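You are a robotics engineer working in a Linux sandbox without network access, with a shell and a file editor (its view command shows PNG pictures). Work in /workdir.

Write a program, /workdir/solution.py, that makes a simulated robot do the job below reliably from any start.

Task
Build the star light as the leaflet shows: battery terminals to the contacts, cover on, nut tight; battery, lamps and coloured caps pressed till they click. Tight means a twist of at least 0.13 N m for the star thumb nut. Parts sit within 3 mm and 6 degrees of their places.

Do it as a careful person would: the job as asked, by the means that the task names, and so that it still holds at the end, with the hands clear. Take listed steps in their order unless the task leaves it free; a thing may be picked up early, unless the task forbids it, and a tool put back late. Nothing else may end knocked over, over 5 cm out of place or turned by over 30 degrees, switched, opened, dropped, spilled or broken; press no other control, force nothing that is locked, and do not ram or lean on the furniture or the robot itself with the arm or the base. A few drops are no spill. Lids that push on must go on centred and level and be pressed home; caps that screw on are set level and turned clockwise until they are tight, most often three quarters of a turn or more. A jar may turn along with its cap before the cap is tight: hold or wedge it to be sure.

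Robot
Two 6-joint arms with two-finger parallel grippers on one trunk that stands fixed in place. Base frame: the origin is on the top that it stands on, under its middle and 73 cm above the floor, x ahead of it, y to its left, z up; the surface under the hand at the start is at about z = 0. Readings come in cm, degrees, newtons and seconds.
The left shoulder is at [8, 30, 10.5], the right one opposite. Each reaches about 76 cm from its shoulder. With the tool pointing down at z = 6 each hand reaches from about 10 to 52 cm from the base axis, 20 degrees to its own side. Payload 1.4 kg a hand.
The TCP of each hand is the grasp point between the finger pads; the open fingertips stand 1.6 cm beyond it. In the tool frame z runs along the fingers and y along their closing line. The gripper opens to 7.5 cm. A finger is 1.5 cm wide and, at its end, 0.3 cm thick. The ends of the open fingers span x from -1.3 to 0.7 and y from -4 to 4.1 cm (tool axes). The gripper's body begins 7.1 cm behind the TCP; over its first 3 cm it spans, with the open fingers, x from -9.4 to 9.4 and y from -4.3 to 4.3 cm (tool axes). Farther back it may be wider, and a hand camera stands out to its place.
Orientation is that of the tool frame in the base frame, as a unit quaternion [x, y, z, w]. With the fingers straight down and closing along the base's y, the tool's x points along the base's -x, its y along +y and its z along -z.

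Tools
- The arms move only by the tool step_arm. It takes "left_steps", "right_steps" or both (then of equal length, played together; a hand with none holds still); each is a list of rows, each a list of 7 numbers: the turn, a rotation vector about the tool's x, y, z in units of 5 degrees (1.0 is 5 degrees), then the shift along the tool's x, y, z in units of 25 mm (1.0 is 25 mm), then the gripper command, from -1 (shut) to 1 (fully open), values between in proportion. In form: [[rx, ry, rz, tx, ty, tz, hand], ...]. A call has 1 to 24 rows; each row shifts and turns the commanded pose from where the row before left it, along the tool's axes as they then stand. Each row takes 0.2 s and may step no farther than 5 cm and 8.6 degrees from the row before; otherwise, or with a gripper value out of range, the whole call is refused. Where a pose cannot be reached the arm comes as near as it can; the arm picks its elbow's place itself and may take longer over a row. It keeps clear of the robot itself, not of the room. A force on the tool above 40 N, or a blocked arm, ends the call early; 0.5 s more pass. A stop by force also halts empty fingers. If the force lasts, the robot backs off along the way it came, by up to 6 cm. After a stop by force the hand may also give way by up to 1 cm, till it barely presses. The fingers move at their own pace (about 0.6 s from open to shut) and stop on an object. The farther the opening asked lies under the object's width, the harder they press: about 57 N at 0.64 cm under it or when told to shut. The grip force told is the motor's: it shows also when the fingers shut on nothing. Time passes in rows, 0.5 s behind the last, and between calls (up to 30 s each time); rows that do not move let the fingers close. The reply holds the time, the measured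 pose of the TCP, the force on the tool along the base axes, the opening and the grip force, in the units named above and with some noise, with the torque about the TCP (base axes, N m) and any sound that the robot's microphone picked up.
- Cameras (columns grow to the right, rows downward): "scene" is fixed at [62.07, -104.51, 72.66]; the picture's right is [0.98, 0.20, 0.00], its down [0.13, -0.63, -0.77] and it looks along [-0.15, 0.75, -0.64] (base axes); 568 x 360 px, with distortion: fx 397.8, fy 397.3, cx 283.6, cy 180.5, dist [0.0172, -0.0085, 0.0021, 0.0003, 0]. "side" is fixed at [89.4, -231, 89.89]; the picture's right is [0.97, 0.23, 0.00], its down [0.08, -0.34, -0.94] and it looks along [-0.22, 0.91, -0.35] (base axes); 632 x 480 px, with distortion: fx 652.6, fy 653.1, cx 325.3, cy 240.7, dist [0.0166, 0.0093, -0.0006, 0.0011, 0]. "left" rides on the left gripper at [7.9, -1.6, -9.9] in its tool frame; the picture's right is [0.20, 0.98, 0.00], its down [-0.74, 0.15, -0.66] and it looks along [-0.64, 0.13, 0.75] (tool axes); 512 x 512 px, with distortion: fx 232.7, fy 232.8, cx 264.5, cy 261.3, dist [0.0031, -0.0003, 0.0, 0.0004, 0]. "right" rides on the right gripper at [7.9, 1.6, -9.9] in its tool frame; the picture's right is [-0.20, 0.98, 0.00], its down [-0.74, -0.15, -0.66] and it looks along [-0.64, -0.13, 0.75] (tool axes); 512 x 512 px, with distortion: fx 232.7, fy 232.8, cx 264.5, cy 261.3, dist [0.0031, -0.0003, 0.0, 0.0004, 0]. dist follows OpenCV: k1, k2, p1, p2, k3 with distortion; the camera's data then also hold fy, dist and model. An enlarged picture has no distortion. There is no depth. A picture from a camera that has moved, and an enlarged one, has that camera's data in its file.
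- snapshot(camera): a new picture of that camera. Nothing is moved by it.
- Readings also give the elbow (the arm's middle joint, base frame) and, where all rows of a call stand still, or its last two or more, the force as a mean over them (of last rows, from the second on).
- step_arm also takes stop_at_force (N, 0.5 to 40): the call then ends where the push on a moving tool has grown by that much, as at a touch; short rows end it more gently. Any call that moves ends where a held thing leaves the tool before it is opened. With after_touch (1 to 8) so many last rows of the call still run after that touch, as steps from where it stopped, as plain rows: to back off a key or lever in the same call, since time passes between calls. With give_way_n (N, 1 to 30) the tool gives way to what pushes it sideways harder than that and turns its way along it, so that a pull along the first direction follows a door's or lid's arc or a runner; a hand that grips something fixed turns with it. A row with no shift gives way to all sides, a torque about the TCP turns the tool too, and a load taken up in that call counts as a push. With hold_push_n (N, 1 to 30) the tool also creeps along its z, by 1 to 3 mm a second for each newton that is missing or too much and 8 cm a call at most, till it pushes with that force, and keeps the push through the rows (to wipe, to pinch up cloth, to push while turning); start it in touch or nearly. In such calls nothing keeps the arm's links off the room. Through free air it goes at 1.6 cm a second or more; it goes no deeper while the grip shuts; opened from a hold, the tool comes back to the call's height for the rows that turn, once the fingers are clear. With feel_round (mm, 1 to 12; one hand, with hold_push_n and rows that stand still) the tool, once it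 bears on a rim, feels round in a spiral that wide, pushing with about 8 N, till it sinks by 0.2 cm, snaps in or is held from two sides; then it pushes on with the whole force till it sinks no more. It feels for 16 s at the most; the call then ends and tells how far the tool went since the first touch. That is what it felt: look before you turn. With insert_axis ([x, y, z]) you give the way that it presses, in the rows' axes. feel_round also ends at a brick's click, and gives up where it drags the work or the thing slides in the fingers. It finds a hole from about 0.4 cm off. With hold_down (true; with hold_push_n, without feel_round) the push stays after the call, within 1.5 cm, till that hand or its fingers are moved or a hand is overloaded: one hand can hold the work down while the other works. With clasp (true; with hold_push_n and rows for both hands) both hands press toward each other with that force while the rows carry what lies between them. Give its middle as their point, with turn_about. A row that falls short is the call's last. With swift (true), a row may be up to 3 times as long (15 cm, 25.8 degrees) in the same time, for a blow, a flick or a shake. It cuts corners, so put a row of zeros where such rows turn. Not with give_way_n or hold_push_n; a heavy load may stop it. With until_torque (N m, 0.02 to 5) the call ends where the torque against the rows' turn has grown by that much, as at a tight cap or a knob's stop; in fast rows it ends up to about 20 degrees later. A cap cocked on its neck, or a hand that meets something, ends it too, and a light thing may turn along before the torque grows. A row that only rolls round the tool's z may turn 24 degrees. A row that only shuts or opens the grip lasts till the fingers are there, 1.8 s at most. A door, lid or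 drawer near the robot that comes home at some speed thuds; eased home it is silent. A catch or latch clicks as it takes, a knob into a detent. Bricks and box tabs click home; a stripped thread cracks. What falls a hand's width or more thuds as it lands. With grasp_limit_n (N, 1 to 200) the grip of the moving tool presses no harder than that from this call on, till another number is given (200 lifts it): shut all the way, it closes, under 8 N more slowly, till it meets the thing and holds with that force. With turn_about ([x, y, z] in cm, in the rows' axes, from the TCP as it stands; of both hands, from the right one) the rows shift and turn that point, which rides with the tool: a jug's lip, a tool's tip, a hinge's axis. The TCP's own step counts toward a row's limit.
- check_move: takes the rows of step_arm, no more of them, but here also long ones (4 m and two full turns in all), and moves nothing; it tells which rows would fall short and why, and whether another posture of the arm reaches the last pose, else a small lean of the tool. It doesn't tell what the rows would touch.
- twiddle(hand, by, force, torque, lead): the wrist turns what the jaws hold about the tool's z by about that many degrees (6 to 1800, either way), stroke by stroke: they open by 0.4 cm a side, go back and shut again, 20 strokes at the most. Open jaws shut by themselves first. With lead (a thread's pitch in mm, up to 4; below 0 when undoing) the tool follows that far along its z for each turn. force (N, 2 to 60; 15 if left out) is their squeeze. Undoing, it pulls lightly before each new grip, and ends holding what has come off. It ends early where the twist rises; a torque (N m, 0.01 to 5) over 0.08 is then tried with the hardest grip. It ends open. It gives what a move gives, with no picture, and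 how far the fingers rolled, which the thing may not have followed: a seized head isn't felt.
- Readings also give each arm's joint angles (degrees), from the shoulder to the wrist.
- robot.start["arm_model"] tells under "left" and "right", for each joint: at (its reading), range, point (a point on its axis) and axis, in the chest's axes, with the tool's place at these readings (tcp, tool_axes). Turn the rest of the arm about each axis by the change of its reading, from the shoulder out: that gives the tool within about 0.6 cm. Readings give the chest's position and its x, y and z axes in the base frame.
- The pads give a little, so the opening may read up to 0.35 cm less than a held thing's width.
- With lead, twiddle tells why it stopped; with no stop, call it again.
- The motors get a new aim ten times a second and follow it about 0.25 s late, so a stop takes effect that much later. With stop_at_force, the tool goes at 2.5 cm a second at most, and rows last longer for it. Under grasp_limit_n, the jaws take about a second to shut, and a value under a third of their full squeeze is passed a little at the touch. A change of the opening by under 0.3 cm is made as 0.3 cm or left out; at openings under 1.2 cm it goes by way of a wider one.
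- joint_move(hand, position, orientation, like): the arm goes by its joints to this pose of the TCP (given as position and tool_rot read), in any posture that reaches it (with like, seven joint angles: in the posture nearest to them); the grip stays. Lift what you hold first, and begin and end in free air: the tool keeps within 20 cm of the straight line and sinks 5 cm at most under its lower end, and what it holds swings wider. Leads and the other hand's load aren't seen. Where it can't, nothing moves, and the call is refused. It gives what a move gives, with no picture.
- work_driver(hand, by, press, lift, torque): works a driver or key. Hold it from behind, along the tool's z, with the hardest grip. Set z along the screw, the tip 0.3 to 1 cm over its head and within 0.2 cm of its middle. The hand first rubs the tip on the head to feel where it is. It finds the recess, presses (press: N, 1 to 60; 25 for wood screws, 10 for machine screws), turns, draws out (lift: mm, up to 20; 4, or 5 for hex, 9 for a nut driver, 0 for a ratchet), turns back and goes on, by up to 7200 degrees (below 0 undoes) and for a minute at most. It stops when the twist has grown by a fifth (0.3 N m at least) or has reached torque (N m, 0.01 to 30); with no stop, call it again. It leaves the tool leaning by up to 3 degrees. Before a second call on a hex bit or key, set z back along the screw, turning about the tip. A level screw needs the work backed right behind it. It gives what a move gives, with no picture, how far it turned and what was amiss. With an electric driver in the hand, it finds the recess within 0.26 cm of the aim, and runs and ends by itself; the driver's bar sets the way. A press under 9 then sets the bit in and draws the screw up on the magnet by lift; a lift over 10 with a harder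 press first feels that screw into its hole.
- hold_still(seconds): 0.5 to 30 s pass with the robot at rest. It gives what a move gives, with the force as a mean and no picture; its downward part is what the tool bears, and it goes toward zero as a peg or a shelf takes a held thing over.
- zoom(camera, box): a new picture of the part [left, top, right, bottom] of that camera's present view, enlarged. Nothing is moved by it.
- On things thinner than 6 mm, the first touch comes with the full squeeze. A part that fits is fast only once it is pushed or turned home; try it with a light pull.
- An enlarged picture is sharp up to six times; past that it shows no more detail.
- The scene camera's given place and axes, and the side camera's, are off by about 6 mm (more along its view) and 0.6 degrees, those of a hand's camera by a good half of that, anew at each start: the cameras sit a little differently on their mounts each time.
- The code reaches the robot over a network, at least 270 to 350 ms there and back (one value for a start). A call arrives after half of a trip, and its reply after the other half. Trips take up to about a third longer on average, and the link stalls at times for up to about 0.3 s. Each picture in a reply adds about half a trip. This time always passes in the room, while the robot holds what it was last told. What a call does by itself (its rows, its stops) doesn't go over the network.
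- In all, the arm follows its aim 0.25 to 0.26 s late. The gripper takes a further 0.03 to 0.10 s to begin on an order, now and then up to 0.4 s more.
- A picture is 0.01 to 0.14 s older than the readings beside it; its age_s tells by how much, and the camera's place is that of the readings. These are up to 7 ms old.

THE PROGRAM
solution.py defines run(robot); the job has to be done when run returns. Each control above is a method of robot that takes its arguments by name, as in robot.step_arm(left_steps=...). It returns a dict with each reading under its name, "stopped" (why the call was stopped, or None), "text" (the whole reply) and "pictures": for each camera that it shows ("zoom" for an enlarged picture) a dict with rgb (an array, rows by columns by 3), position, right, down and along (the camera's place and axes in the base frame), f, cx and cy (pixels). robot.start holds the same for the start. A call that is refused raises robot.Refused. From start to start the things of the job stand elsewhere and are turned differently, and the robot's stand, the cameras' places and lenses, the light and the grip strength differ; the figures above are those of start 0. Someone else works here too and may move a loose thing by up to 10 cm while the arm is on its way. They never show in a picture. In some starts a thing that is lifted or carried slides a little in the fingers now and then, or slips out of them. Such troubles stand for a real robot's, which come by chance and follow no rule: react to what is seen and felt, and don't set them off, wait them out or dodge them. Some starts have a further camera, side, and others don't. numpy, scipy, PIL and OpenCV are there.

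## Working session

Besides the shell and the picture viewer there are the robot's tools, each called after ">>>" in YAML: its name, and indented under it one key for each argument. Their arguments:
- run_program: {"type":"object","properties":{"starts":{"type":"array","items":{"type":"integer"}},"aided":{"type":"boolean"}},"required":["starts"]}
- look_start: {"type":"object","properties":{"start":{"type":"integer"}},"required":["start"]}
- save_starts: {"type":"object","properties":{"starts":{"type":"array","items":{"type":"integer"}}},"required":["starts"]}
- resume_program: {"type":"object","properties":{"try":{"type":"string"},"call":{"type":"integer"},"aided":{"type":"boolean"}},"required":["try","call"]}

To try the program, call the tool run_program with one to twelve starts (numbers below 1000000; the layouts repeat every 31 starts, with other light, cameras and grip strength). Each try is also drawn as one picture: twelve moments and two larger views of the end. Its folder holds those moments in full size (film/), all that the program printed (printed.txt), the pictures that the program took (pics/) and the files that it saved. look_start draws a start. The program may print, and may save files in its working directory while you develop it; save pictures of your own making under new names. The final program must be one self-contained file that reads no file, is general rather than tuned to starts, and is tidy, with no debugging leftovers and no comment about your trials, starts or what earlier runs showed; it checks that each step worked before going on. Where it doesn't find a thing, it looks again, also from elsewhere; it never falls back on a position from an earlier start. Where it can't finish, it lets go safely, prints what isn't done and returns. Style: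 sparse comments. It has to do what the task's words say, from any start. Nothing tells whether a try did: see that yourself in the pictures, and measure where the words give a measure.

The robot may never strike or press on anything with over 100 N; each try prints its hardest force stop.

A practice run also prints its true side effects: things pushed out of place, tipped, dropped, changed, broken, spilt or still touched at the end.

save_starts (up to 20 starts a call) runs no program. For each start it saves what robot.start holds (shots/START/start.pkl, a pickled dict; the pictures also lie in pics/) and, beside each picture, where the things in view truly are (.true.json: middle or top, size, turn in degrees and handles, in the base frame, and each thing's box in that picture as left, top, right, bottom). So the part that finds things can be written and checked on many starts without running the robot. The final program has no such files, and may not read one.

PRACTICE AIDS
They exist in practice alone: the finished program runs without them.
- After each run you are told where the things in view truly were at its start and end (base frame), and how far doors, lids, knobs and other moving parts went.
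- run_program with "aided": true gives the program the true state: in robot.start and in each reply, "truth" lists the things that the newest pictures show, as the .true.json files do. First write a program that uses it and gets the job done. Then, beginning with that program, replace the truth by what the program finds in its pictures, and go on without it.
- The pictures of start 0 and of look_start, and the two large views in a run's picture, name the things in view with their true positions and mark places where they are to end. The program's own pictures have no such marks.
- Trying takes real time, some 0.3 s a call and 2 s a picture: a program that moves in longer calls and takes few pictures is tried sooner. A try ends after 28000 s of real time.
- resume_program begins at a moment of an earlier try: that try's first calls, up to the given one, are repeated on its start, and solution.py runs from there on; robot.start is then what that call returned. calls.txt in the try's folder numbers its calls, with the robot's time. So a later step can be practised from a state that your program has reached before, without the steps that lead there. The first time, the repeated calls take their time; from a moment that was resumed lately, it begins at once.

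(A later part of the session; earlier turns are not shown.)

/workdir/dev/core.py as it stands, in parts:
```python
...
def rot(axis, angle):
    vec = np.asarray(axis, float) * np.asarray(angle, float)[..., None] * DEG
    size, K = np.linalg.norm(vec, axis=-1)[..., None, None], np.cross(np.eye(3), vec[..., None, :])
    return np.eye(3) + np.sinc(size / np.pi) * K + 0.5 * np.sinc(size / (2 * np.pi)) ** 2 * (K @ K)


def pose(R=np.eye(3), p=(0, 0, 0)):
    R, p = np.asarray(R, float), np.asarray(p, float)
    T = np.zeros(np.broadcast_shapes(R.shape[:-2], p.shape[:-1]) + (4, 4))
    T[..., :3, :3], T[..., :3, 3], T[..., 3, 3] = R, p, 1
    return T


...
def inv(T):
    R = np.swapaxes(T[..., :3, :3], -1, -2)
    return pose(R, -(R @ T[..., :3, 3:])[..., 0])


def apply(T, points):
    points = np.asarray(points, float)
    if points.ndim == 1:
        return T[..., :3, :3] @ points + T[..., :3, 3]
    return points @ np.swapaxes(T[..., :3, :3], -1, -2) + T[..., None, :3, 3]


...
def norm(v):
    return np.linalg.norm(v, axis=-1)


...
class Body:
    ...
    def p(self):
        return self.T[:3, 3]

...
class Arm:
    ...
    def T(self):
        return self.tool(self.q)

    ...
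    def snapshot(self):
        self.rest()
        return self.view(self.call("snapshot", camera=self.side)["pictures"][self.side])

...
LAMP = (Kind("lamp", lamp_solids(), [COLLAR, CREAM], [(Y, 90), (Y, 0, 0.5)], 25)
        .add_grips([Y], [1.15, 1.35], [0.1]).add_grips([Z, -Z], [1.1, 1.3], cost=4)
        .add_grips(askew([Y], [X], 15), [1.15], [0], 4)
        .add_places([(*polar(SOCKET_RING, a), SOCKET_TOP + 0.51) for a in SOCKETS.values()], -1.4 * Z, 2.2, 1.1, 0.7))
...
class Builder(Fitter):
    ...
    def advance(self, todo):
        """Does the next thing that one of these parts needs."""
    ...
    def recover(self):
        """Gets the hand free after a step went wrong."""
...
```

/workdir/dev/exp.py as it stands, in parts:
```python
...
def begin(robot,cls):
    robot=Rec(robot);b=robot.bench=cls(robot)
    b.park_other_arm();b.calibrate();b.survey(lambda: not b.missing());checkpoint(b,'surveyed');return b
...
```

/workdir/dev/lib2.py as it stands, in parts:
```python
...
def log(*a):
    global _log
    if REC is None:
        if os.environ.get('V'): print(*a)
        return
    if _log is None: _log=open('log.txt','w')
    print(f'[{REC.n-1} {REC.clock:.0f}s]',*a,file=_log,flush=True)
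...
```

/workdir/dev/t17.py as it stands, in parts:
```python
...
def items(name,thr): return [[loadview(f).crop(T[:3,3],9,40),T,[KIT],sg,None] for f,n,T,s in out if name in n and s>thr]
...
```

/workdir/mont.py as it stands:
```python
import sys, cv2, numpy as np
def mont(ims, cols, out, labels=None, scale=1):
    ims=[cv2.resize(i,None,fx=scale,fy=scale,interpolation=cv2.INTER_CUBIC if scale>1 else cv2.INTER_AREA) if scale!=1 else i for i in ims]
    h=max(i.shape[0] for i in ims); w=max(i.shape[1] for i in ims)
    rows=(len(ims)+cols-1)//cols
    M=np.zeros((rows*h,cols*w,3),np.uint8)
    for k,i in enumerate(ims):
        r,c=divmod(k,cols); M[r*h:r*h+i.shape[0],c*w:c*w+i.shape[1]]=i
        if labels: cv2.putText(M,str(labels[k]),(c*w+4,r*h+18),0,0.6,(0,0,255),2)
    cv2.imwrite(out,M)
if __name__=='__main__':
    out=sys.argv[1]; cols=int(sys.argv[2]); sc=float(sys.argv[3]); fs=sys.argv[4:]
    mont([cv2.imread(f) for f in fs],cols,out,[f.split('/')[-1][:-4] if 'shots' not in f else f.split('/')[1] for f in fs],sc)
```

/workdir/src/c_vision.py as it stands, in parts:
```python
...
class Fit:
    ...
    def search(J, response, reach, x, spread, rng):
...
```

>>> resume_program:
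  try: "030_start15"
  call: 63
  aided: true

```text
start 15: the program ran to its end; ended at 153 s after 31 calls; force stops 0; side effects: none; picture: runs/031_start15/film.png
truly, at the start (base frame, cm): star battery cover middle [25.4, 7.3, 2.1], turned -5.0 degrees; block battery middle [13.3, -5.1, 1.8], turned -104.0 degrees; star thumb nut middle [32.0, -1.1, 1.6], turned -69.0 degrees; push-in lamp middle [21.1, -5.7, 1.7], turned -14.0 degrees; red lamp cap middle [54.1, -48.9, 2.8], turned -59.0 degrees; push-in lamp middle [32.5, 14.5, 1.7], turned -54.0 degrees; green lamp cap middle [61.0, -19.6, 3.2], turned -45.0 degrees; push-in lamp middle [19.0, -9.3, 1.7], turned -117.0 degrees; yellow lamp cap middle [71.6, -35.0, 2.8], turned -92.0 degrees; push-in lamp middle [44.2, 11.2, 0.8], turned -132.0 degrees; blue lamp cap middle [53.9, -35.9, 2.8], turned 145.0 degrees; push-in lamp middle [35.6, 1.1, 1.7], turned -25.0 degrees; pink lamp cap middle [65.0, -36.6, 2.8], turned 47.0 degrees; star light case middle [43.6, -17.2, 3.3], turned -45.0 degrees; star light kit board middle [43.3, -17.5, 1.1], turned -45.0 degrees; kraft party bag middle [46.3, 19.4, 5.9]
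truly, at the end (base frame, cm): star battery cover middle [25.4, 7.3, 2.1], turned -5.0 degrees; block battery middle [41.9, -17.7, 3.4], turned -44.0 degrees; star thumb nut middle [32.0, -1.1, 1.6], turned -69.0 degrees; push-in lamp middle [21.2, -5.8, 1.7], turned -43.0 degrees; red lamp cap middle [54.1, -48.9, 2.8], turned -59.0 degrees; push-in lamp middle [32.5, 14.4, 1.7], turned -79.0 degrees; green lamp cap middle [61.0, -19.6, 3.2], turned -45.0 degrees; push-in lamp middle [19.1, -9.4, 1.7], turned -88.0 degrees; yellow lamp cap middle [71.6, -35.0, 2.8], turned -92.0 degrees; push-in lamp middle [44.2, 11.2, 0.8], turned -132.0 degrees; blue lamp cap middle [53.9, -35.9, 2.8], turned 145.0 degrees; push-in lamp middle [35.6, 1.0, 1.7], turned -54.0 degrees; pink lamp cap middle [65.0, -36.6, 2.8], turned 47.0 degrees; star light case middle [43.6, -17.2, 3.3], turned -45.0 degrees; star light kit board middle [43.4, -17.5, 1.1], turned -45.0 degrees; favour jar lid middle [57.6, 8.1, 8.1], turned 135.0 degrees
```

```bash
cd /workdir && cut -c1-260 runs/031_start15/log.txt; ls runs/031_start15/*.jpg | head -20; python3 mont.py m.png 4 0.7 runs/031_start15/d*.jpg; ls runs/030_start15/cp*
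```

```text
[63 121s] sunk [-0.78 -0.03  4.39] [-2.2 -0.1  5.3] [ 0.12 -0.06 -0.02] 2.54
[64 121s]    TRUTH [('star b', [25.4, 7.3, 2.1], -5.0, 0), ('block ', [41.9, -17.7, 3.4], -44.0, 1), ('star l', [43.6, -17.2, 3.3], -45.0, 0)]
[67 125s] p10 [-0.78 -0.03  4.35] [-1.5 -0.1  9.1] [ 0.15 -0.09 -0.02] 2.52
[68 125s]    TRUTH [('star b', [25.4, 7.3, 2.1], -5.0, 0), ('block ', [41.9, -17.7, 3.4], -44.0, 1), ('star l', [43.6, -17.2, 3.3], -45.0, 0)]
[71 130s] p17 [-0.78 -0.09  4.23] [-1.1  2.8 17.6] [ 0.24 -0.03  0.01] 2.52
[72 130s]    TRUTH [('star b', [25.4, 7.3, 2.1], -5.0, 0), ('block ', [41.9, -17.7, 3.4], -44.0, 1), ('star l', [43.6, -17.2, 3.3], -45.0, 0)]
[75 134s] p24 [-0.79 -0.15  4.13] [-6.2  1.8 23. ] [ 0.34 -0.14  0.04] 2.52
[76 134s]    TRUTH [('star b', [25.4, 7.3, 2.1], -5.0, 0), ('block ', [41.9, -17.7, 3.4], -44.0, 0), ('star l', [43.6, -17.2, 3.3], -45.0, 0)]
[79 139s] p30 [-0.84 -0.36  3.6 ] [-5.5  2.9 29.3] [ 0.39 -0.18  0.07] 2.52
[80 139s]    TRUTH [('star b', [25.4, 7.3, 2.1], -5.0, 0), ('block ', [41.9, -17.7, 3.4], -44.0, 0), ('star l', [43.6, -17.2, 3.3], -45.0, 0)]
[83 142s] rel [-0.74 -0.05  4.35] [-5.  -0.4  2.8] [ 0.02 -0.12  0.  ] 2.52
[84 142s]    TRUTH [('star b', [25.4, 7.3, 2.1], -5.0, 0), ('block ', [41.9, -17.7, 3.4], -44.0, 1), ('star l', [43.6, -17.2, 3.3], -45.0, 0)]
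[87 147s]    SOUND heard snap
[87 147s] open [-0.84 -0.49  4.49] [-0.6 -0.2  1.9] [0.   0.   0.01] 4.21
[88 147s]    TRUTH [('star b', [25.4, 7.3, 2.1], -5.0, 0), ('block ', [41.9, -17.7, 3.4], -44.0, 0), ('star l', [43.6, -17.2, 3.3], -45.0, 0)]
[91 151s] up [-0.55  0.17  7.89] [ 0.5 -0.1 -2.3] [-0.04 -0.12 -0.05] 4.22
[92 151s]    TRUTH [('star b', [25.4, 7.3, 2.1], -5.0, 0), ('block ', [41.9, -17.7, 3.4], -44.0, 0), ('star l', [43.6, -17.2, 3.3], -45.0, 0)]
runs/031_start15/d0066_sunk.jpg
runs/031_start15/d0070_p10.jpg
runs/031_start15/d0074_p17.jpg
runs/031_start15/d0078_p24.jpg
runs/031_start15/d0082_p30.jpg
runs/031_start15/d0086_rel.jpg
runs/031_start15/d0090_open.jpg
runs/031_start15/d0094_up.jpg
runs/030_start15/cp166.pkl
runs/030_start15/cp198.pkl
runs/030_start15/cp273.pkl
runs/030_start15/cp318.pkl
runs/030_start15/cp39.pkl
runs/030_start15/cp50.pkl
runs/030_start15/cp90.pkl
```

View /workdir/m.png

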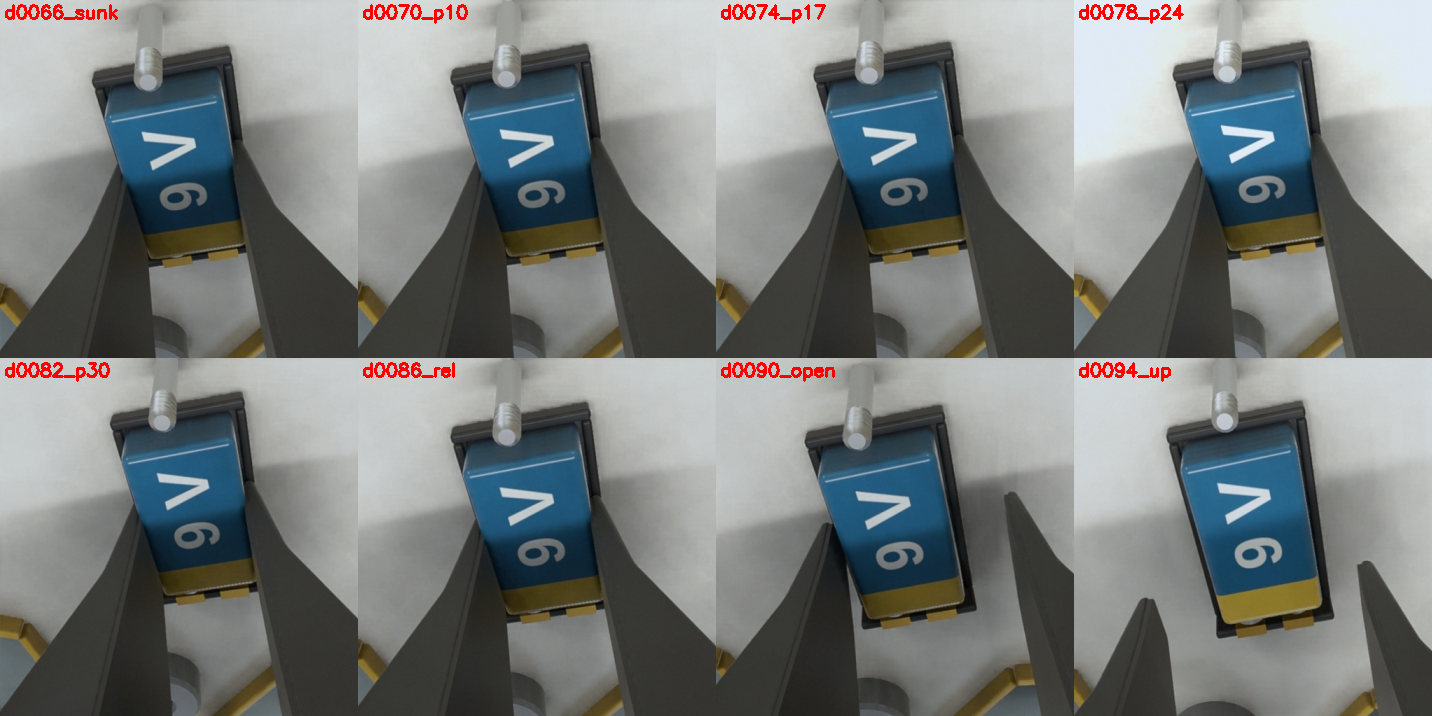

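```bash
cd /workdir && ./L 030_start10 "CHOOSE lamp" 200 | grep -v "lower\|  dip \|CHECKP\|cand\|survey" | sed -n '1,200p' | awk '/TROUBLE no free/{c++} c<3' | tail -75
```

```text
[409 757s] bring lamp [ inf 3.57 1.29 3.39 -0.01 2.99 0.8 2.9 ] [-0.37 0.59 -0.72]
[413 765s] in hand lamp 0.47 0.37 [ 0. 0.01 0. -0.03 -0.18 -0.01] at [-0.07 0.01 1.09] 1.39
[413 765s] or 0.57 0.47 [ 0.1 0.02 -0.03 0.12 9. -0.14]
[415 765s] sight 0.8 659 [-0.18 0.21 -0.18 -0.14 0.35 2.39]
[418 770s] dip [ 0. 0. -0.] 0.46
[419 772s] STOP step_arm stopped in row 5 (right hand): the force on the tool changed by as much as was asked; the commanded pose now lies on the row's line, as far along as the tool got
[419 772s] dipped [-0.14 0.06 0.98] 0.99 [-0.6 -1.8 0.5]
[420 774s] sunk [-0.17 0.15 0.94] 1.03 [-2.6 -4.3 3.4]
[421 781s] STOP step_arm stopped in row 3 (right hand): it sank and bears again, or is held from two sides; the commanded pose is now the measured one
[421 781s] felt [-0.16 0.32 0.15] 0.15 [-2.5 -0.8 -0.2]
[449 830s] sight 0.79 807 [-0.27 0.24 -0.16 -0.06 -0.1 2.14]
[449 830s] sits lamp 0.68 0.75 [-0. -0.02 0.17 1.09 -0.48 0.01]
[453 836s] at grip [0.05 0.04 0.05] [ 0.11 -0.03 0.04] [-0.4 -0.1 1.9]
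[454 837s] closed 1.43 1.57 31.6 [ 0.09 0.08 -0.08]
[455 839s] bring lamp [-3.04 0.07 -1.18 1.85 -0.67 2.33 -0.78 2.24] [-0. -0. -1.]
[459 846s] in hand lamp 0.37 0.34 [-0.01 0.01 0.01 0.06 -0.66 -0.04] at [0.06 0.01 1.17] 1.43
[459 846s] or 0.37 0.35 [-0. 0. 0.15 0.55 -0.83 -0.72]
[461 846s] sight 0.74 545 [-0.29 -0.02 -0.22 -0.28 0.25 1.73]
[464 850s] dip [ 0.02 0.17 -0. ] 0.31
[465 852s] dip [-0.14 0.13 -0. ] 0.35
[466 854s] dip [ 0.02 0.15 -0. ] 0.47
[467 855s] STOP step_arm stopped in row 3 (right hand): the force on the tool changed by as much as was asked; the commanded pose now lies on the row's line, as far along as the tool got
[467 855s] dipped [ 0.02 -0.03 1.41] 1.41 [-2.8 -1.3 -1.1]
[468 857s] sunk [-0.04 -0.27 0.95] 1.19 [3.7 3.1 8.8]
[469 874s] felt [ 0.08 -0.27 0.91] 1.23 [ 1.8 3.7 11.8]
[470 887s] STOP step_arm stopped in row 3 (right hand): it sank and bears again, or is held from two sides; the commanded pose is now the measured one
[470 887s] felt [0.1 0.08 0.12] 0.23 [-1.2 0.1 4.1]
[471 889s] press 10 [-0.58 8.82 5.1 ] [-0.3 1.7 9.8] 1.43
[472 891s] SOUND heard snap
[472 891s] press 17 [-0.56 8.79 4.91] [-0.4 2.5 18. ] 1.43
[478 897s] sight 0.74 656 [-0.25 0.04 -0.25 -0.12 0.31 1.68]
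[478 897s] sits lamp 0.72 0.79 [ 0.05 0. 0.15 -0.24 1.12 0.29]
[478 897s] CHOOSE lamp [ 8.43 9.2 17.66]
[482 904s] confirm lamp 0.23 0.3 [ 0.05 -0.05 -0. -1. 0.06 0.07] [-15.71 -15.94 0.79] [-0.86 0.08 -0.5 ]
[483 904s] confirm lamp 0.75 0.75 [ 0.01 -0.19 0.23 0.02 -0.23 0. ] [-20.34 -12.76 1.69] [-1. -0. 0.]
[483 904s] plan lamp 8.0 open 3.17 width 1.57 False tool z [ 0.25 -0.06 -0.97] y [-0.22 -0.98 -0. ] [-0.23 -0.2 -0.06 -0.06 -0.48 0.23]
[490 916s] at grip [-0.07 -0.01 -0.1 ] [ 0.36 -0.12 0.07] [ 0.1 -1.6 1.4]
[491 918s] closed 1.43 1.57 22.7 [-0.11 0.03 -0.21]
[492 919s] set down lamp 1.8 [-25. -3. 1.68] [-1. 0. 0.] [ 0.19 0.17 -0.97] [-1. -0. 0.]
[497 928s] CHOOSE lamp [ 2.41 9.3 17.91]
[502 938s] confirm lamp 0.18 0.29 [-0. -0.05 0.06 -0.09 0.16 0.12] [-15.75 -16.01 0.82] [-0.86 0.09 -0.5 ]
[503 938s] confirm lamp 0.62 0.6 [ 0.12 -0.08 0.22 0.12 0.16 -0.01] [-25.22 -3.08 1.57] [-1. -0. -0.]
[503 938s] plan lamp 1.5 open 3.17 width 1.57 True tool z [ 0.55 0.46 -0.7 ] y [-0.64 0.77 0. ] [ 0.19 0.09 -0.18 0.04 -0.56 0.04]
[510 950s] at grip [ 0.05 -0.47 0.03] [ 0.07 -0.29 -0.23] [1. 1.5 0.9]
[511 952s] closed 1.46 1.57 23.1 [-0.08 -0.37 0.03]
[512 954s] bring lamp [-0.47 2.53 -0.04 2.97 -0.2 2.76] [-0.26 0.65 -0.71]
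[516 962s] in hand lamp 0.48 0.38 [-0.02 0.03 -0. 0.01 0.15 0.01] at [-0.27 0.03 1.44] 1.46
[516 962s] or 0.52 0.37 [ 0.07 0.02 0.06 2.22 17.72 -0.52]
[518 962s] sight 0.86 801 [-0.24 0.21 -0.13 -0.15 0.53 2.2 ]
[521 967s] dip [-0.06 0.05 -0. ] 0.4
[522 968s] dip [ 0.19 -0.01 0. ] 0.39
[523 970s] dip [ 0.12 -0.05 0. ] 0.33
[524 971s] dip [-0.12 0.08 0. ] 0.27
[525 973s] dip [-0.07 0.03 -0. ] 0.29
[526 974s] dip [-0.07 0.04 0. ] 0.3
[528 977s] dipped [-0.14 0.07 0.93] 1.05 [-2.4 -2.7 4.5]
[529 979s] sunk [-0.14 0.11 0.88] 1.03 [-3.3 -4.1 5.6]
[530 985s] STOP step_arm stopped in row 3 (right hand): it sank and bears again, or is held from two sides; the commanded pose is now the measured one
[530 985s] felt [-0.09 0.29 0.13] 0.19 [-2.7 -0.1 2.1]
[543 1008s] sight 0.84 657 [-0.12 0.22 -0.24 -0.28 0.17 1.71]
[543 1008s] sits lamp 0.66 0.67 [-0.01 0.04 0.22 -1.45 -1.47 -0.12]
[547 1014s] at grip [-0.07 0.02 0.02] [ 0.09 -0.29 0.07] [-0.5 0. 1.6]
[548 1016s] closed 1.43 1.57 33.2 [ 0.03 0.05 -0.12]
[549 1018s] press 10 [ 5.25 -6.66 5.22] [-4.1 -1.2 7.7] 1.43
[550 1020s] press 17 [ 5.21 -6.67 5.15] [-2.5 -2.4 14.9] 1.43
[551 1022s] press 24 [ 5.1 -6.77 4.93] [-1.3 -4.7 25.4] 1.43
[552 1024s] SOUND heard snap
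[552 1024s] press 30 [ 4.97 -6.87 4.48] [-2.6 -5.9 28.4] 1.43
[558 1029s] sight 0.81 686 [-0.38 0.28 -0.15 -0.34 0.33 2.15]
[558 1029s] sits lamp 0.7 0.7 [-0.03 0.06 0.18 -1.57 -0.92 -0.03]
[558 1029s] CHOOSE lamp [ 9.1 18.09]
[562 1038s] confirm lamp 0.0 0.0 [0. 0. 0. 0. 0. 0.] [-47.19 -11.12 0.79] [-1. 0. 0.]
[563 1038s] TROUBLE the lamp has moved
[565 1044s] TROUBLE no free way
[566 1047s] TROUBLE no free way
```

```bash
cd /workdir && ./L 030_start10 "CHOOSE lamp" 200 | grep -v "lower\|  dip \|CHECKP" | head -75; ./L 030_start10 "^.558 " 200 | head -20; ls runs/030_start10/cp5*
```

```text
[259 480s] CHOOSE lamp [10.78 5.1 8.29 4.9 17.69]
[263 489s] confirm lamp 0.44 0.42 [ 0.01 -0.12 0.03 -0.46 -0.16 -0. ] [-36.02 6.01 0.77] [-1. 0. 0.01]
[263 489s] plan lamp 4.1 open 2.57 width 1.57 True tool z [-0.26 0.58 -0.77] y [-0.91 -0.41 0. ] [ 0.03 0.11 -0.01 -0.64 0.17 -0.76]
[267 498s] at grip [-0.14 -0.01 0.01] [ 0.39 -0.22 -0.16] [ 0.4 -0.1 1.8]
[268 499s] closed 1.39 1.57 22.3 [-0.22 0.24 -0.02]
[269 501s] bring lamp [ inf inf inf inf inf 5.66 inf 4.57 inf 5.24] [ 0.75 -0.13 -0.65]
[273 508s] in hand lamp 0.32 0.23 [0.11 0.07 0.02 0.18 0.46 0.04] at [0.22 0.07 1.08] 1.39
[273 508s] or 0.51 0.45 [ 0.35 -0.03 0.35 5.67 12.82 -1.51]
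[273 508s] bring lamp [-2.83 -0.8 inf inf 0.77 2.77 1.29 3.29 1.11 3.11] [ 0.59 -0.1 -0.8 ]
[277 513s] in hand lamp 0.51 0.37 [ 0. -0.02 0.02 0.12 0.36 0. ] at [ 0.2 -0.04 1.47] 1.39
[277 513s] or 0.55 0.42 [ 0. -0.04 0.21 0.72 0.78 -0.55]
[279 513s] sight 0.87 553 [-0.09 0.09 -0.26 -0.11 0.23 0.04]
[282 518s] dip [-0.06 0.22 -0. ] 0.45
[283 520s] dip [-0.05 0.09 0. ] 0.27
[284 521s] dip [-0.04 0.13 -0. ] 0.29
[285 522s] dip [-0.07 0.07 -0. ] 0.29
[286 524s] dip [ 0.06 0.01 -0. ] 0.3
[287 525s] dip [0.05 0.01 0. ] 0.31
[289 528s] dipped [ 0.11 -0.16 1.13] 1.25 [-1.5 -0.4 4.6]
[290 530s] sunk [ 0.21 -0.13 1.06] 1.24 [-0.6 0.7 6.7]
[291 547s] felt [-0.06 -0.06 0.75] 1.02 [ 6. -0.7 10.1]
[292 564s] felt [ 0.53 -0.04 -0.12] 0.21 [-6.9 -3.4 12.2]
[298 572s] sight 0.77 582 [-0.35 0.06 -0.24 -0.08 0.22 1.94]
[298 572s] sits lamp 0.03 0.03 [-0.09 0.1 0.11 -0.34 -0.45 0.01]
[299 572s] confirm lamp 0.02 0.31 [-0.1 -0.04 -0.01 0.1 -0.13 0.01] [-0.74 8.85 4.21] [0. 0. 1.]
[299 572s] TROUBLE the lamp does not sit right
[304 580s] survey [ 23.29 25.65 66.64 72.71 90.26 -13.31] ['lamp']
[307 586s] survey [ 8.18 31.04 61.52 76.61 70.81 31.33] ['lamp']
[308 586s] cand lamp [ 25.54 -13.31 1.67] lamp 0.24 5
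[311 594s] survey [ 5.97 27.39 68.88 73.67 70.41 89.03] ['lamp']
[312 594s] cand lamp [-0.65 12.98 1.67] lamp 0.3 4
[313 594s] cand lamp [33.92 18.62 1.67] lamp 0.24 4
[316 602s] survey [-18.52 18.89 89.93 78.22 55.46 66.04] ['lamp']
[317 602s] cand lamp [-1.06 13.93 1.67] lamp 0.26 3
[318 602s] cand lamp [-22.13 -12.57 1.67] lamp 0.39 3
[318 602s] CHOOSE lamp [11.19 5.37 15.36 15.48 18.03]
[323 620s] confirm lamp 0.53 0.52 [-0.09 -0.01 0.02 -0.09 0.08 -0. ] [-29.15 -10.17 1.78] [-1. 0. -0.]
[323 620s] plan lamp 4.4 open 3.17 width 1.57 True tool z [-0.67 -0.25 -0.7 ] y [ 0.36 -0.93 -0. ] [ 0.02 0.01 -0.01 -0.03 -0.48 -0.03]
[330 631s] at grip [ 0. -0.08 -0.06] [-0.12 0.81 -0.04] [-0.5 0. 2.2]
[331 633s] closed 1.39 1.57 21.7 [-0.05 -0.05 -0.16]
[332 634s] bring lamp [ inf 4.28 inf inf 1.89 3.99 -0.04 2.96 1.18 3.46] [ 0.71 -0.1 -0.7 ]
[336 641s] in hand lamp 0.4 0.29 [ 0.19 0.04 0.01 0.04 -0.21 -0.02] at [0.01 0.04 1.18] 1.39
[336 641s] or 0.53 0.43 [ 0.31 -0.02 0.1 4.06 8.49 1.24]
[338 641s] sight 0.86 706 [-0.46 0.24 -0.14 -0.35 -0.02 2.28]
[341 646s] dip [-0.03 0. 0. ] 0.45
[342 648s] dipped [ 0.17 -0.14 0.97] 1.05 [-2.2 -1.6 3.1]
[343 650s] sunk [ 0.22 -0.17 0.93] 1.09 [-2.9 6.7 6.2]
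[344 654s] STOP step_arm stopped in row 3 (right hand): it sank and bears again, or is held from two sides; the commanded pose is now the measured one
[344 654s] felt [ 0.36 -0.12 0.27] 0.33 [-2.4 -0.8 2.4]
[350 663s] sight 0.77 841 [-0.21 0.18 -0.12 0.06 -0.16 1.95]
[350 663s] sits lamp 0.69 0.79 [-0.01 0. 0.14 1.12 -0.69 0.1 ]
[355 670s] at grip [-0.04 0.08 0.1 ] [ 0.13 0.83 -0.51] [ 0.4 -0.7 1.4]
[356 671s] closed 1.39 1.57 31.4 [-0. 0.09 -0.07]
[357 673s] bring lamp [-3.13 -0.13 -5.3 -2.14 -1.24 1.78 -0.67 2.32 -0.75 2.27] [ 0.01 -0. -1. ]
[361 680s] in hand lamp 0.45 0.36 [ 0. 0.02 -0. 0.09 -0.5 -0.07] at [0.09 0.02 1.18] 1.39
[361 680s] or 0.48 0.42 [-0.03 0.04 -0.24 -0.2 -2.12 -0.04]
[363 680s] sight 0.81 708 [-0.24 0.07 -0.23 -0.17 0.3 1.95]
[366 684s] dip [-0.02 -0.01 0. ] 0.38
[367 686s] sink 0.6 [0.04 0.02 0.92] 0.92 [-3.3 -0.1 -0.7]
[368 688s] STOP step_arm stopped in row 1 (right hand): the force on the tool changed by as much as was asked; the commanded pose now lies on the row's line, as far along as the tool got
[368 688s] dipped [0.03 0.01 0.34] 0.34 [-6.1 -0.4 -1.8]
[369 690s] sunk [-0.02 0. 0.15] 0.31 [1.7 0.5 6. ]
[370 692s] press 10 [8.03 3.13 5.21] [-0.6 1.4 8.7] 1.39
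[371 694s] SOUND heard snap
[371 694s] press 17 [7.99 3.11 4.99] [ 0.2 2.9 17.2] 1.39
[377 699s] sight 0.82 851 [-0.3 0.05 -0.15 -0.22 0.27 1.92]
[377 699s] sits lamp 0.69 0.71 [ 0.05 -0.03 0.16 0.66 1.43 0.18]
[377 699s] CHOOSE lamp [10.83 15.99 15.29 17.6 ]
[381 708s] confirm lamp 0.58 0.56 [ 0. 0.05 0.16 -0.37 -0.22 -0. ] [-26.34 8.68 1.68] [-1. -0. 0.01]
[381 708s] plan lamp 11.5 open 2.57 width 1.57 False tool z [ 0.14 0.11 -0.98] y [-0.84 -0.51 -0.17] [-0.15 0.05 -0. -0. -0.76 -0.12]
[390 721s] at grip [ 0.05 -0.09 -0.09] [-0.27 0.97 0.01] [2.4 3.9 0.2]
[391 723s] closed 1.39 1.57 23.0 [ 0.13 0.09 -0.14]
[392 724s] set down lamp 2.1 [-25. -3. 1.68] [-1. 0. 0.] [ 0.01 0. -1. ] [-0.98 0.17 0. ]
[397 734s] CHOOSE lamp [ 3.06 16.23 15.04 17.75]
[402 745s] confirm lamp 0.22 0.43 [ -0.02 0.01 0.77 179.58 0.02 -0.24] [-20.5 -12.87 1.71] [-1. -0. 0.]
[558 1029s] sight 0.81 686 [-0.38 0.28 -0.15 -0.34 0.33 2.15]
[558 1029s] sits lamp 0.7 0.7 [-0.03 0.06 0.18 -1.57 -0.92 -0.03]
[558 1029s] CHECKPOINT ['lamp']
[558 1029s] CHOOSE lamp [ 9.1 18.09]
[562 1038s] confirm lamp 0.0 0.0 [0. 0. 0. 0. 0. 0.] [-47.19 -11.12 0.79] [-1. 0. 0.]
[563 1038s] cand lamp [-44.11 -10.91 1.67] lamp 0.32 2
[563 1038s] TROUBLE the lamp has moved
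[565 1044s] TROUBLE no free way
[566 1047s] TROUBLE no free way
[567 1049s] TROUBLE no free way
[568 1051s] TROUBLE no free way
[569 1054s] TROUBLE no free way
[570 1056s] TROUBLE no free way
[571 1058s] TROUBLE no free way
[572 1060s] TROUBLE no free way
[573 1063s] TROUBLE no free way
[574 1065s] TROUBLE no free way
[575 1067s] TROUBLE no free way
[576 1070s] TROUBLE no free way
[577 1072s] TROUBLE no free way
runs/030_start10/cp512.pkl
runs/030_start10/cp532.pkl
runs/030_start10/cp539.pkl
runs/030_start10/cp558.pkl
runs/030_start10/cp57.pkl
```

```bash
cd /workdir && R=runs/030_start10; python3 mont.py m.png 4 0.8 $R/d0{273,277,336,361,413,459,516}_hand.jpg $R/d0298_sits.jpg
```

```text
(no output)
```

View /workdir/m.png

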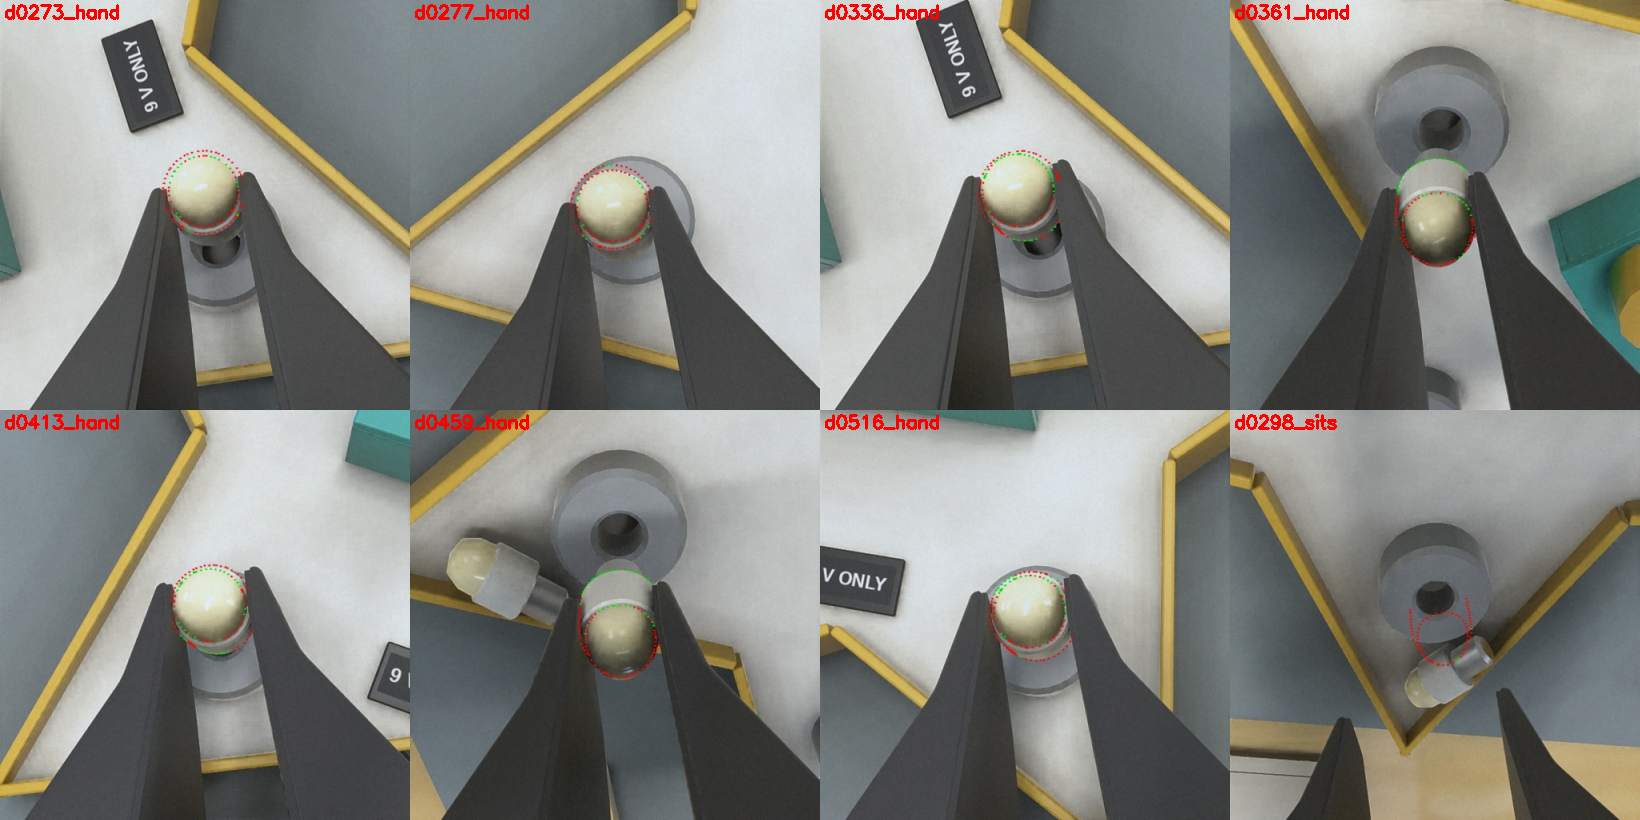

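```bash
cd /workdir/dev && cat > t45.py <<'EOF'
import re,glob,sys,numpy as np
np.set_printoptions(suppress=True,precision=2)
def vec(s): return np.array(s.split(),float)
what=sys.argv[2] if len(sys.argv)>2 else 'lamp'
for run in sorted(glob.glob(f'/workdir/runs/{sys.argv[1]}_*')):
    print(run);cur=None;w=None
    def flush():
        global cur
        if cur and 'ev' in cur and cur['ev']:
            z=cur['z'];h=z[:2]/max(np.hypot(*z[:2]),1e-6) if z[2]>-.97 else np.array([1.,0]);n=np.array([-h[1],h[0]])
            print(' ',cur['n'],f"tz{z[2]:.2f}",cur.get('hand'),cur.get('or',''),'dips',cur['dips'],' '.join(f"{k[:4]}({m[:2]@h:.2f},{m[:2]@n:.2f},h{hh})" for k,m,hh in cur['ev'] if k!='dipped'))
        cur=None
    for l in open(run+'/log.txt'):
        if m:=re.match(r'\[(\d+) .*bring (\D+) \[.*\] \[(.*)\]',l):
            flush();cur=dict(n=m[1],z=vec(m[3]),ev=[],dips=0) if what in m[2] else None
        elif not cur: continue
        elif m:=re.search(r'in hand \D+ (\S+) (\S+) \[(.*?)\] at \[(.*?)\] (\S+)',l): cur['hand']=f"m{m[1]} at{vec(m[4])[[0,2]]} w{m[5]}"
        elif m:=re.search(r'   or (\S+) (\S+) \[(.*?)\]',l): cur['or']=f"or{m[1]} r{vec(m[3])[3:].round()}"
        elif '  dip ' in l: cur['dips']+=1
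        elif m:=re.search(r'  (dipped|sunk|felt) \[(.*?)\] (\S+)',l): cur['ev'].append((m[1],vec(m[2]),m[3]))
        elif 'CHECKP' in l or 'TROUBLE' in l: flush()
EOF
python3 t45.py 030
```

```text
/workdir/runs/030_start1
  265 tz-0.71 m0.47 at[-0.04  1.24] w1.43 or0.52 r[ 4. 10. -1.] dips 3 sunk(0.16,-0.00,h1.06) felt(0.26,0.03,h0.27)
  291 tz-1.00 m0.3 at[0.   1.14] w1.41 or0.32 r[-1. -2. -0.] dips 3 sunk(0.10,-0.04,h0.4)
  322 tz-0.71 m0.47 at[0.04 1.44] w1.43 or0.56 r[ 5.  5. 25.] dips 1 sunk(0.18,-0.06,h0.26)
  346 tz-1.00 m0.4 at[0.12 1.12] w1.45 or0.43 r[-1. -3.  0.] dips 2 sunk(-0.17,0.06,h0.26)
  392 tz-0.70 m0.4 at[-0.12  1.19] w1.43 or0.5 r[6. 6. 1.] dips 2 sunk(0.15,-0.02,h0.35)
  452 tz-0.71 m0.49 at[-0.17  1.34] w1.43 or0.64 r[ 4.  4. 25.] dips 1 sunk(0.10,0.00,h0.04)
  514 tz-0.77 m0.56 at[-0.06  1.14] w1.43 or0.62 r[3. 5. 0.] dips 5 sunk(0.19,0.05,h1.21) felt(0.23,-0.06,h0.39)
/workdir/runs/030_start10
  273 tz-0.80 m0.51 at[0.2  1.47] w1.39 or0.55 r[ 1.  1. -1.] dips 6 sunk(0.23,-0.09,h1.24) felt(-0.05,-0.07,h1.02) felt(0.53,0.05,h0.21)
  332 tz-0.70 m0.4 at[0.01 1.18] w1.39 or0.53 r[4. 8. 1.] dips 1 sunk(0.24,-0.14,h1.09) felt(0.37,-0.07,h0.33)
  357 tz-1.00 m0.45 at[0.09 1.18] w1.39 or0.48 r[-0. -2. -0.] dips 1 sunk(-0.02,0.00,h0.31)
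  409 tz-0.72 m0.47 at[-0.07  1.09] w1.39 or0.57 r[ 0.  9. -0.] dips 1 sunk(0.22,0.06,h1.03) felt(0.36,-0.03,h0.15)
  455 tz-1.00 m0.37 at[0.06 1.17] w1.43 or0.37 r[ 1. -1. -1.] dips 3 sunk(-0.04,-0.27,h1.19) felt(0.08,-0.27,h1.23) felt(0.10,0.08,h0.23)
  512 tz-0.71 m0.48 at[-0.27  1.44] w1.46 or0.52 r[ 2. 18. -1.] dips 6 sunk(0.15,0.09,h1.03) felt(0.30,-0.02,h0.19)
/workdir/runs/030_start14
  300 tz-0.64 m0.43 at[-0.05  1.  ] w1.4 or0.53 r[ 7. 10. -2.] dips 3 sunk(0.11,0.07,h1.11) felt(0.12,0.04,h0.33)
  326 tz-1.00 m0.26 at[-0.16  1.06] w1.43 or0.33 r[-20.  18.  -5.] dips 4 sunk(-0.03,-0.18,h1.12) felt(0.01,-0.13,h1.2) felt(-0.05,-0.10,h0.96)
  344 tz-1.00 m0.17 at[-0.32  0.94] w1.43 or0.35 r[ -1. -18.   1.] dips 1 sunk(-0.05,0.09,h0.73) felt(-0.01,0.13,h0.8) felt(-0.13,0.20,h0.71)
  407 tz-0.71 m0.51 at[-0.06  1.26] w1.46 or0.56 r[ 3.  9. -0.] dips 6 sunk(0.14,0.01,h0.3)
  441 tz-1.00 m0.38 at[0.02 1.34] w1.43 or0.41 r[ 0. -2.  0.] dips 5 sunk(0.16,-0.08,h0.31)
  494 tz-0.64 m0.45 at[-0.07  1.26] w1.4 or0.54 r[ 7. 10.  2.] dips 1 sunk(0.27,0.18,h1.09) felt(0.29,-0.02,h0.22)
  556 tz-0.71 m0.46 at[-0.06  1.25] w1.4 or0.57 r[ 4.  9. -0.] dips 1 sunk(0.26,0.01,h1.03) felt(0.17,-0.05,h0.38)
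  659 tz-0.65 m0.44 at[-0.08  1.1 ] w1.43 or0.54 r[ 3.  8. 26.] dips 4 sunk(0.15,-0.07,h0.84) felt(0.18,0.06,h0.19)
  727 tz-0.64 m0.41 at[-0.13  1.08] w1.4 or0.51 r[ 6. 10.  2.] dips 2 sunk(0.23,0.08,h0.33)
/workdir/runs/030_start15
/workdir/runs/030_start21
  265 tz-0.78 m0.49 at[0.05 1.28] w1.43 or0.56 r[  6.   2. -25.] dips 1 sunk(0.23,-0.03,h1.24) felt(0.20,-0.02,h0.41)
  310 tz-0.77 m0.54 at[0.03 1.34] w1.43 or0.57 r[3. 6. 1.] dips 1 sunk(0.09,-0.00,h0.24)
  391 tz-0.72 m0.46 at[-0.02  1.11] w1.43 or0.62 r[ 3.  2. 25.] dips 1 sunk(0.13,0.02,h0.14)
  449 tz-0.71 m0.51 at[-0.09  1.1 ] w1.45 or0.6 r[ 2.  3. 26.] dips 5 sunk(0.15,0.04,h0.15)
  543 tz-0.70 m0.42 at[-0.27  1.36] w1.4 or0.47 r[ 2. 10.  1.] dips 1 sunk(0.22,-0.04,h1.41) felt(0.25,0.03,h0.58)
/workdir/runs/030_start4
  270 tz-0.71 m0.41 at[0.03 1.1 ] w1.41 or0.55 r[-9.  3.  2.] dips 2 sunk(0.11,-0.03,h1.26) felt(0.13,-0.05,h0.46)
  295 tz-1.00 m0.3 at[-0.02  1.17] w1.44 or0.32 r[-20.  17.  -5.] dips 2 sunk(0.06,0.04,h0.8) felt(0.05,-0.04,h0.25)
  328 tz-0.71 m0.48 at[0.12 1.3 ] w1.41 or0.49 r[-13.  -3.   2.] dips 1 sunk(0.25,-0.01,h1.27) felt(0.20,-0.05,h0.37)
  373 tz-0.64 m0.44 at[-0.06  1.2 ] w1.43 or0.53 r[ 3.  9. 25.] dips 1 sunk(0.23,0.03,h1.14) felt(0.39,-0.10,h0.3)
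  443 tz-0.72 m0.57 at[0.11 1.02] w1.41 or0.65 r[ 4.  3. 24.] dips 2 sunk(0.25,0.18,h0.74) felt(0.21,-0.00,h0.37)
  509 tz-0.71 m0.45 at[-0.1   1.15] w1.43 or0.51 r[-16.   5.   0.] dips 1 sunk(0.16,0.07,h1.19) felt(0.32,0.01,h0.28)
```

```bash
cd /workdir && cat >> dev/exp.py <<'EOF'
def near(b,name,p):
    """true thing of that name nearest the kit point p, in the true kit frame"""
    r=b.robot.snapshot(camera='right');t=r.get('truth')
    if isinstance(t,dict): t=sum((v for v in t.values() if isinstance(v,list)),[])
    K=inv(pose(rot(Z,-45),(42.54,-18.26,0)));c=[x for x in t or [] if name in x['name']]
    if not c: return None
    x=min(c,key=lambda x:norm(apply(K,np.array(x['centre']))-p))
    return apply(K,np.array(x['centre'])),x['yaw']+45,x['tilt'],{k:v for k,v in x.items() if k not in('name','centre','yaw','tilt','box','size')}
EOF
cat > solution.py <<'EOF'
import sys; sys.path.insert(0,'/workdir/dev')
from exp import *
class B(Builder):
    def tell(b,tag):
        P=b.arm.T@b.held.in_hand;log('  TRUE',tag,near(b,'push-in',P[:3,3]),'believed',P[:3,3],P[:3,2])
    def grasp(b,part,*k):
        log('  TRUE lying',near(b,'push-in',part.body.p),part.body.p,part.body.T[:3,2])
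        super().grasp(part,*k);b.tell('closed')
    def pick(b,*k):
        r=super().pick(*k);b.tell('lifted');return r
    def look_in_hand(b):
        super().look_in_hand();b.tell('hover')
    def plunge(b,*k):
        super().plunge(*k);b.tell('plunged')
    def sink(b,T):
        r=super().sink(T);b.tell('sunk');return r
def run(robot):
    b=begin(robot,B);l=[p for p in b.parts if p.kind is LAMP]
    while sum(p.fitted for p in l)<3:
        try: b.advance([p for p in l if not p.fitted])
        except Trouble as t: log('TROUBLE',t);b.recover()
        if b.robot.clock>500: break
EOF
```

```text
(no output)
```

>>> run_program:
  starts: [10,4]
  aided: true

```text
start 10: the program ran to its end; ended at 388 s after 263 calls; force stops 0; side effects: none; picture: runs/032_start10/film.png
truly, at the start (base frame, cm): star battery cover middle [26.4, 1.6, 2.1], turned -45.0 degrees; block battery middle [15.3, 2.3, 1.8], turned -38.0 degrees; star thumb nut middle [20.6, -0.1, 1.6], turned -41.0 degrees; push-in lamp middle [29.9, 6.6, 1.7], turned -13.0 degrees; red lamp cap middle [69.3, -35.6, 2.8], turned -90.0 degrees; push-in lamp middle [21.3, 11.8, 0.8], turned 159.0 degrees; green lamp cap middle [61.2, -29.9, 2.8], turned -109.0 degrees; push-in lamp middle [20.3, -18.3, 1.0], turned -164.0 degrees; yellow lamp cap middle [62.0, -40.7, 2.8], turned -50.0 degrees; push-in lamp middle [14.5, -4.6, 1.7], turned -113.0 degrees; blue lamp cap middle [53.1, -35.3, 2.8], turned -78.0 degrees; push-in lamp middle [18.9, -13.0, 1.7], turned 34.0 degrees; pink lamp cap middle [56.9, -43.5, 2.8], turned -60.0 degrees; kraft party bag middle [45.5, 22.9, 6.5]; star light case middle [43.6, -17.2, 3.3], turned -45.0 degrees; star light kit board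 middle [43.3, -17.5, 1.1], turned -45.0 degrees
truly, at the end (base frame, cm): star battery cover middle [26.4, 1.6, 2.1], turned -45.0 degrees; block battery middle [15.4, 2.3, 1.8], turned -38.0 degrees; star thumb nut middle [20.7, -0.2, 1.6], turned -41.0 degrees; push-in lamp middle [30.0, 6.6, 1.7], turned -13.0 degrees; red lamp cap middle [69.4, -35.6, 2.8], turned -90.0 degrees; push-in lamp middle [48.8, -12.1, 4.2], turned 10.0 degrees; green lamp cap middle [61.2, -29.9, 2.8], turned -109.0 degrees; push-in lamp middle [20.3, -18.4, 1.0], turned -152.0 degrees; yellow lamp cap middle [62.0, -40.7, 2.8], turned -50.0 degrees; push-in lamp middle [50.4, -22.3, 4.2], turned 130.0 degrees; blue lamp cap middle [53.1, -35.3, 2.8], turned -78.0 degrees; push-in lamp middle [38.5, -10.5, 4.2], turned 150.0 degrees; pink lamp cap middle [56.9, -43.6, 2.8], turned -60.0 degrees; star light case middle [43.6, -17.3, 3.3], turned -45.0 degrees; star light kit board middle [43.4, -17.5, 1.1], turned -45.0 degrees; favour jar lid middle [57.6, 8.1, 8.1], turned 135.0 degrees
truly, parts that move: car drawer slides from 0 (shut) to 375 (open) mm: 0 at the start, 0 to 0 on the way, 0 at the end

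start 4: the program ran to its end; ended at 357 s after 232 calls; force stops 0; side effects: none; picture: runs/032_start4/film.png
truly, at the start (base frame, cm): star battery cover middle [12.7, -4.0, 2.1], turned 25.0 degrees; block battery middle [23.8, -6.6, 1.8], turned -99.0 degrees; star thumb nut middle [16.7, -11.7, 1.6], turned 141.0 degrees; push-in lamp middle [31.3, 15.2, 1.7], turned -31.0 degrees; red lamp cap middle [58.2, -39.7, 2.8], turned -102.0 degrees; push-in lamp middle [35.1, 12.4, 1.7], turned -126.0 degrees; green lamp cap middle [43.9, -43.1, 2.3], turned 140.0 degrees; push-in lamp middle [44.3, 8.3, 0.8], turned -147.0 degrees; yellow lamp cap middle [64.1, -23.5, 2.8], turned 28.0 degrees; push-in lamp middle [28.3, 5.9, 1.7], turned -31.0 degrees; blue lamp cap middle [54.6, -48.8, 2.8], turned 159.0 degrees; push-in lamp middle [35.6, 1.0, 1.7], turned 176.0 degrees; pink lamp cap middle [73.0, -27.7, 2.8], turned -141.0 degrees; kraft party bag middle [44.4, 21.4, 5.9]; star light case middle [43.6, -17.2, 3.3], turned -45.0 degrees; star light kit board middle [43.3, -17.5, 1.1], turned -45.0 degrees
truly, at the end (base frame, cm): star battery cover middle [12.7, -4.0, 2.1], turned 25.0 degrees; block battery middle [23.8, -6.7, 1.8], turned -99.0 degrees; star thumb nut middle [16.7, -11.8, 1.6], turned 141.0 degrees; push-in lamp middle [38.5, -10.5, 4.2], turned 130.0 degrees; red lamp cap middle [58.2, -39.7, 2.8], turned -102.0 degrees; push-in lamp middle [35.1, 12.4, 1.7], turned -126.0 degrees; green lamp cap middle [43.9, -43.2, 2.2], turned 140.0 degrees; push-in lamp middle [44.3, 8.3, 0.8], turned -147.0 degrees; yellow lamp cap middle [64.1, -23.5, 2.8], turned 28.0 degrees; push-in lamp middle [48.7, -12.1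, 4.2], turned -178.0 degrees; blue lamp cap middle [54.7, -48.8, 2.8], turned 159.0 degrees; push-in lamp middle [33.8, -19.7, 4.2], turned 142.0 degrees; pink lamp cap middle [73.1, -27.7, 2.8], turned -141.0 degrees; star light case middle [43.6, -17.3, 3.3], turned -45.0 degrees; star light kit board middle [43.4, -17.5, 1.1], turned -45.0 degrees; favour box middle [10.5, 58.1, 3.3], turned 50.0 degrees
```

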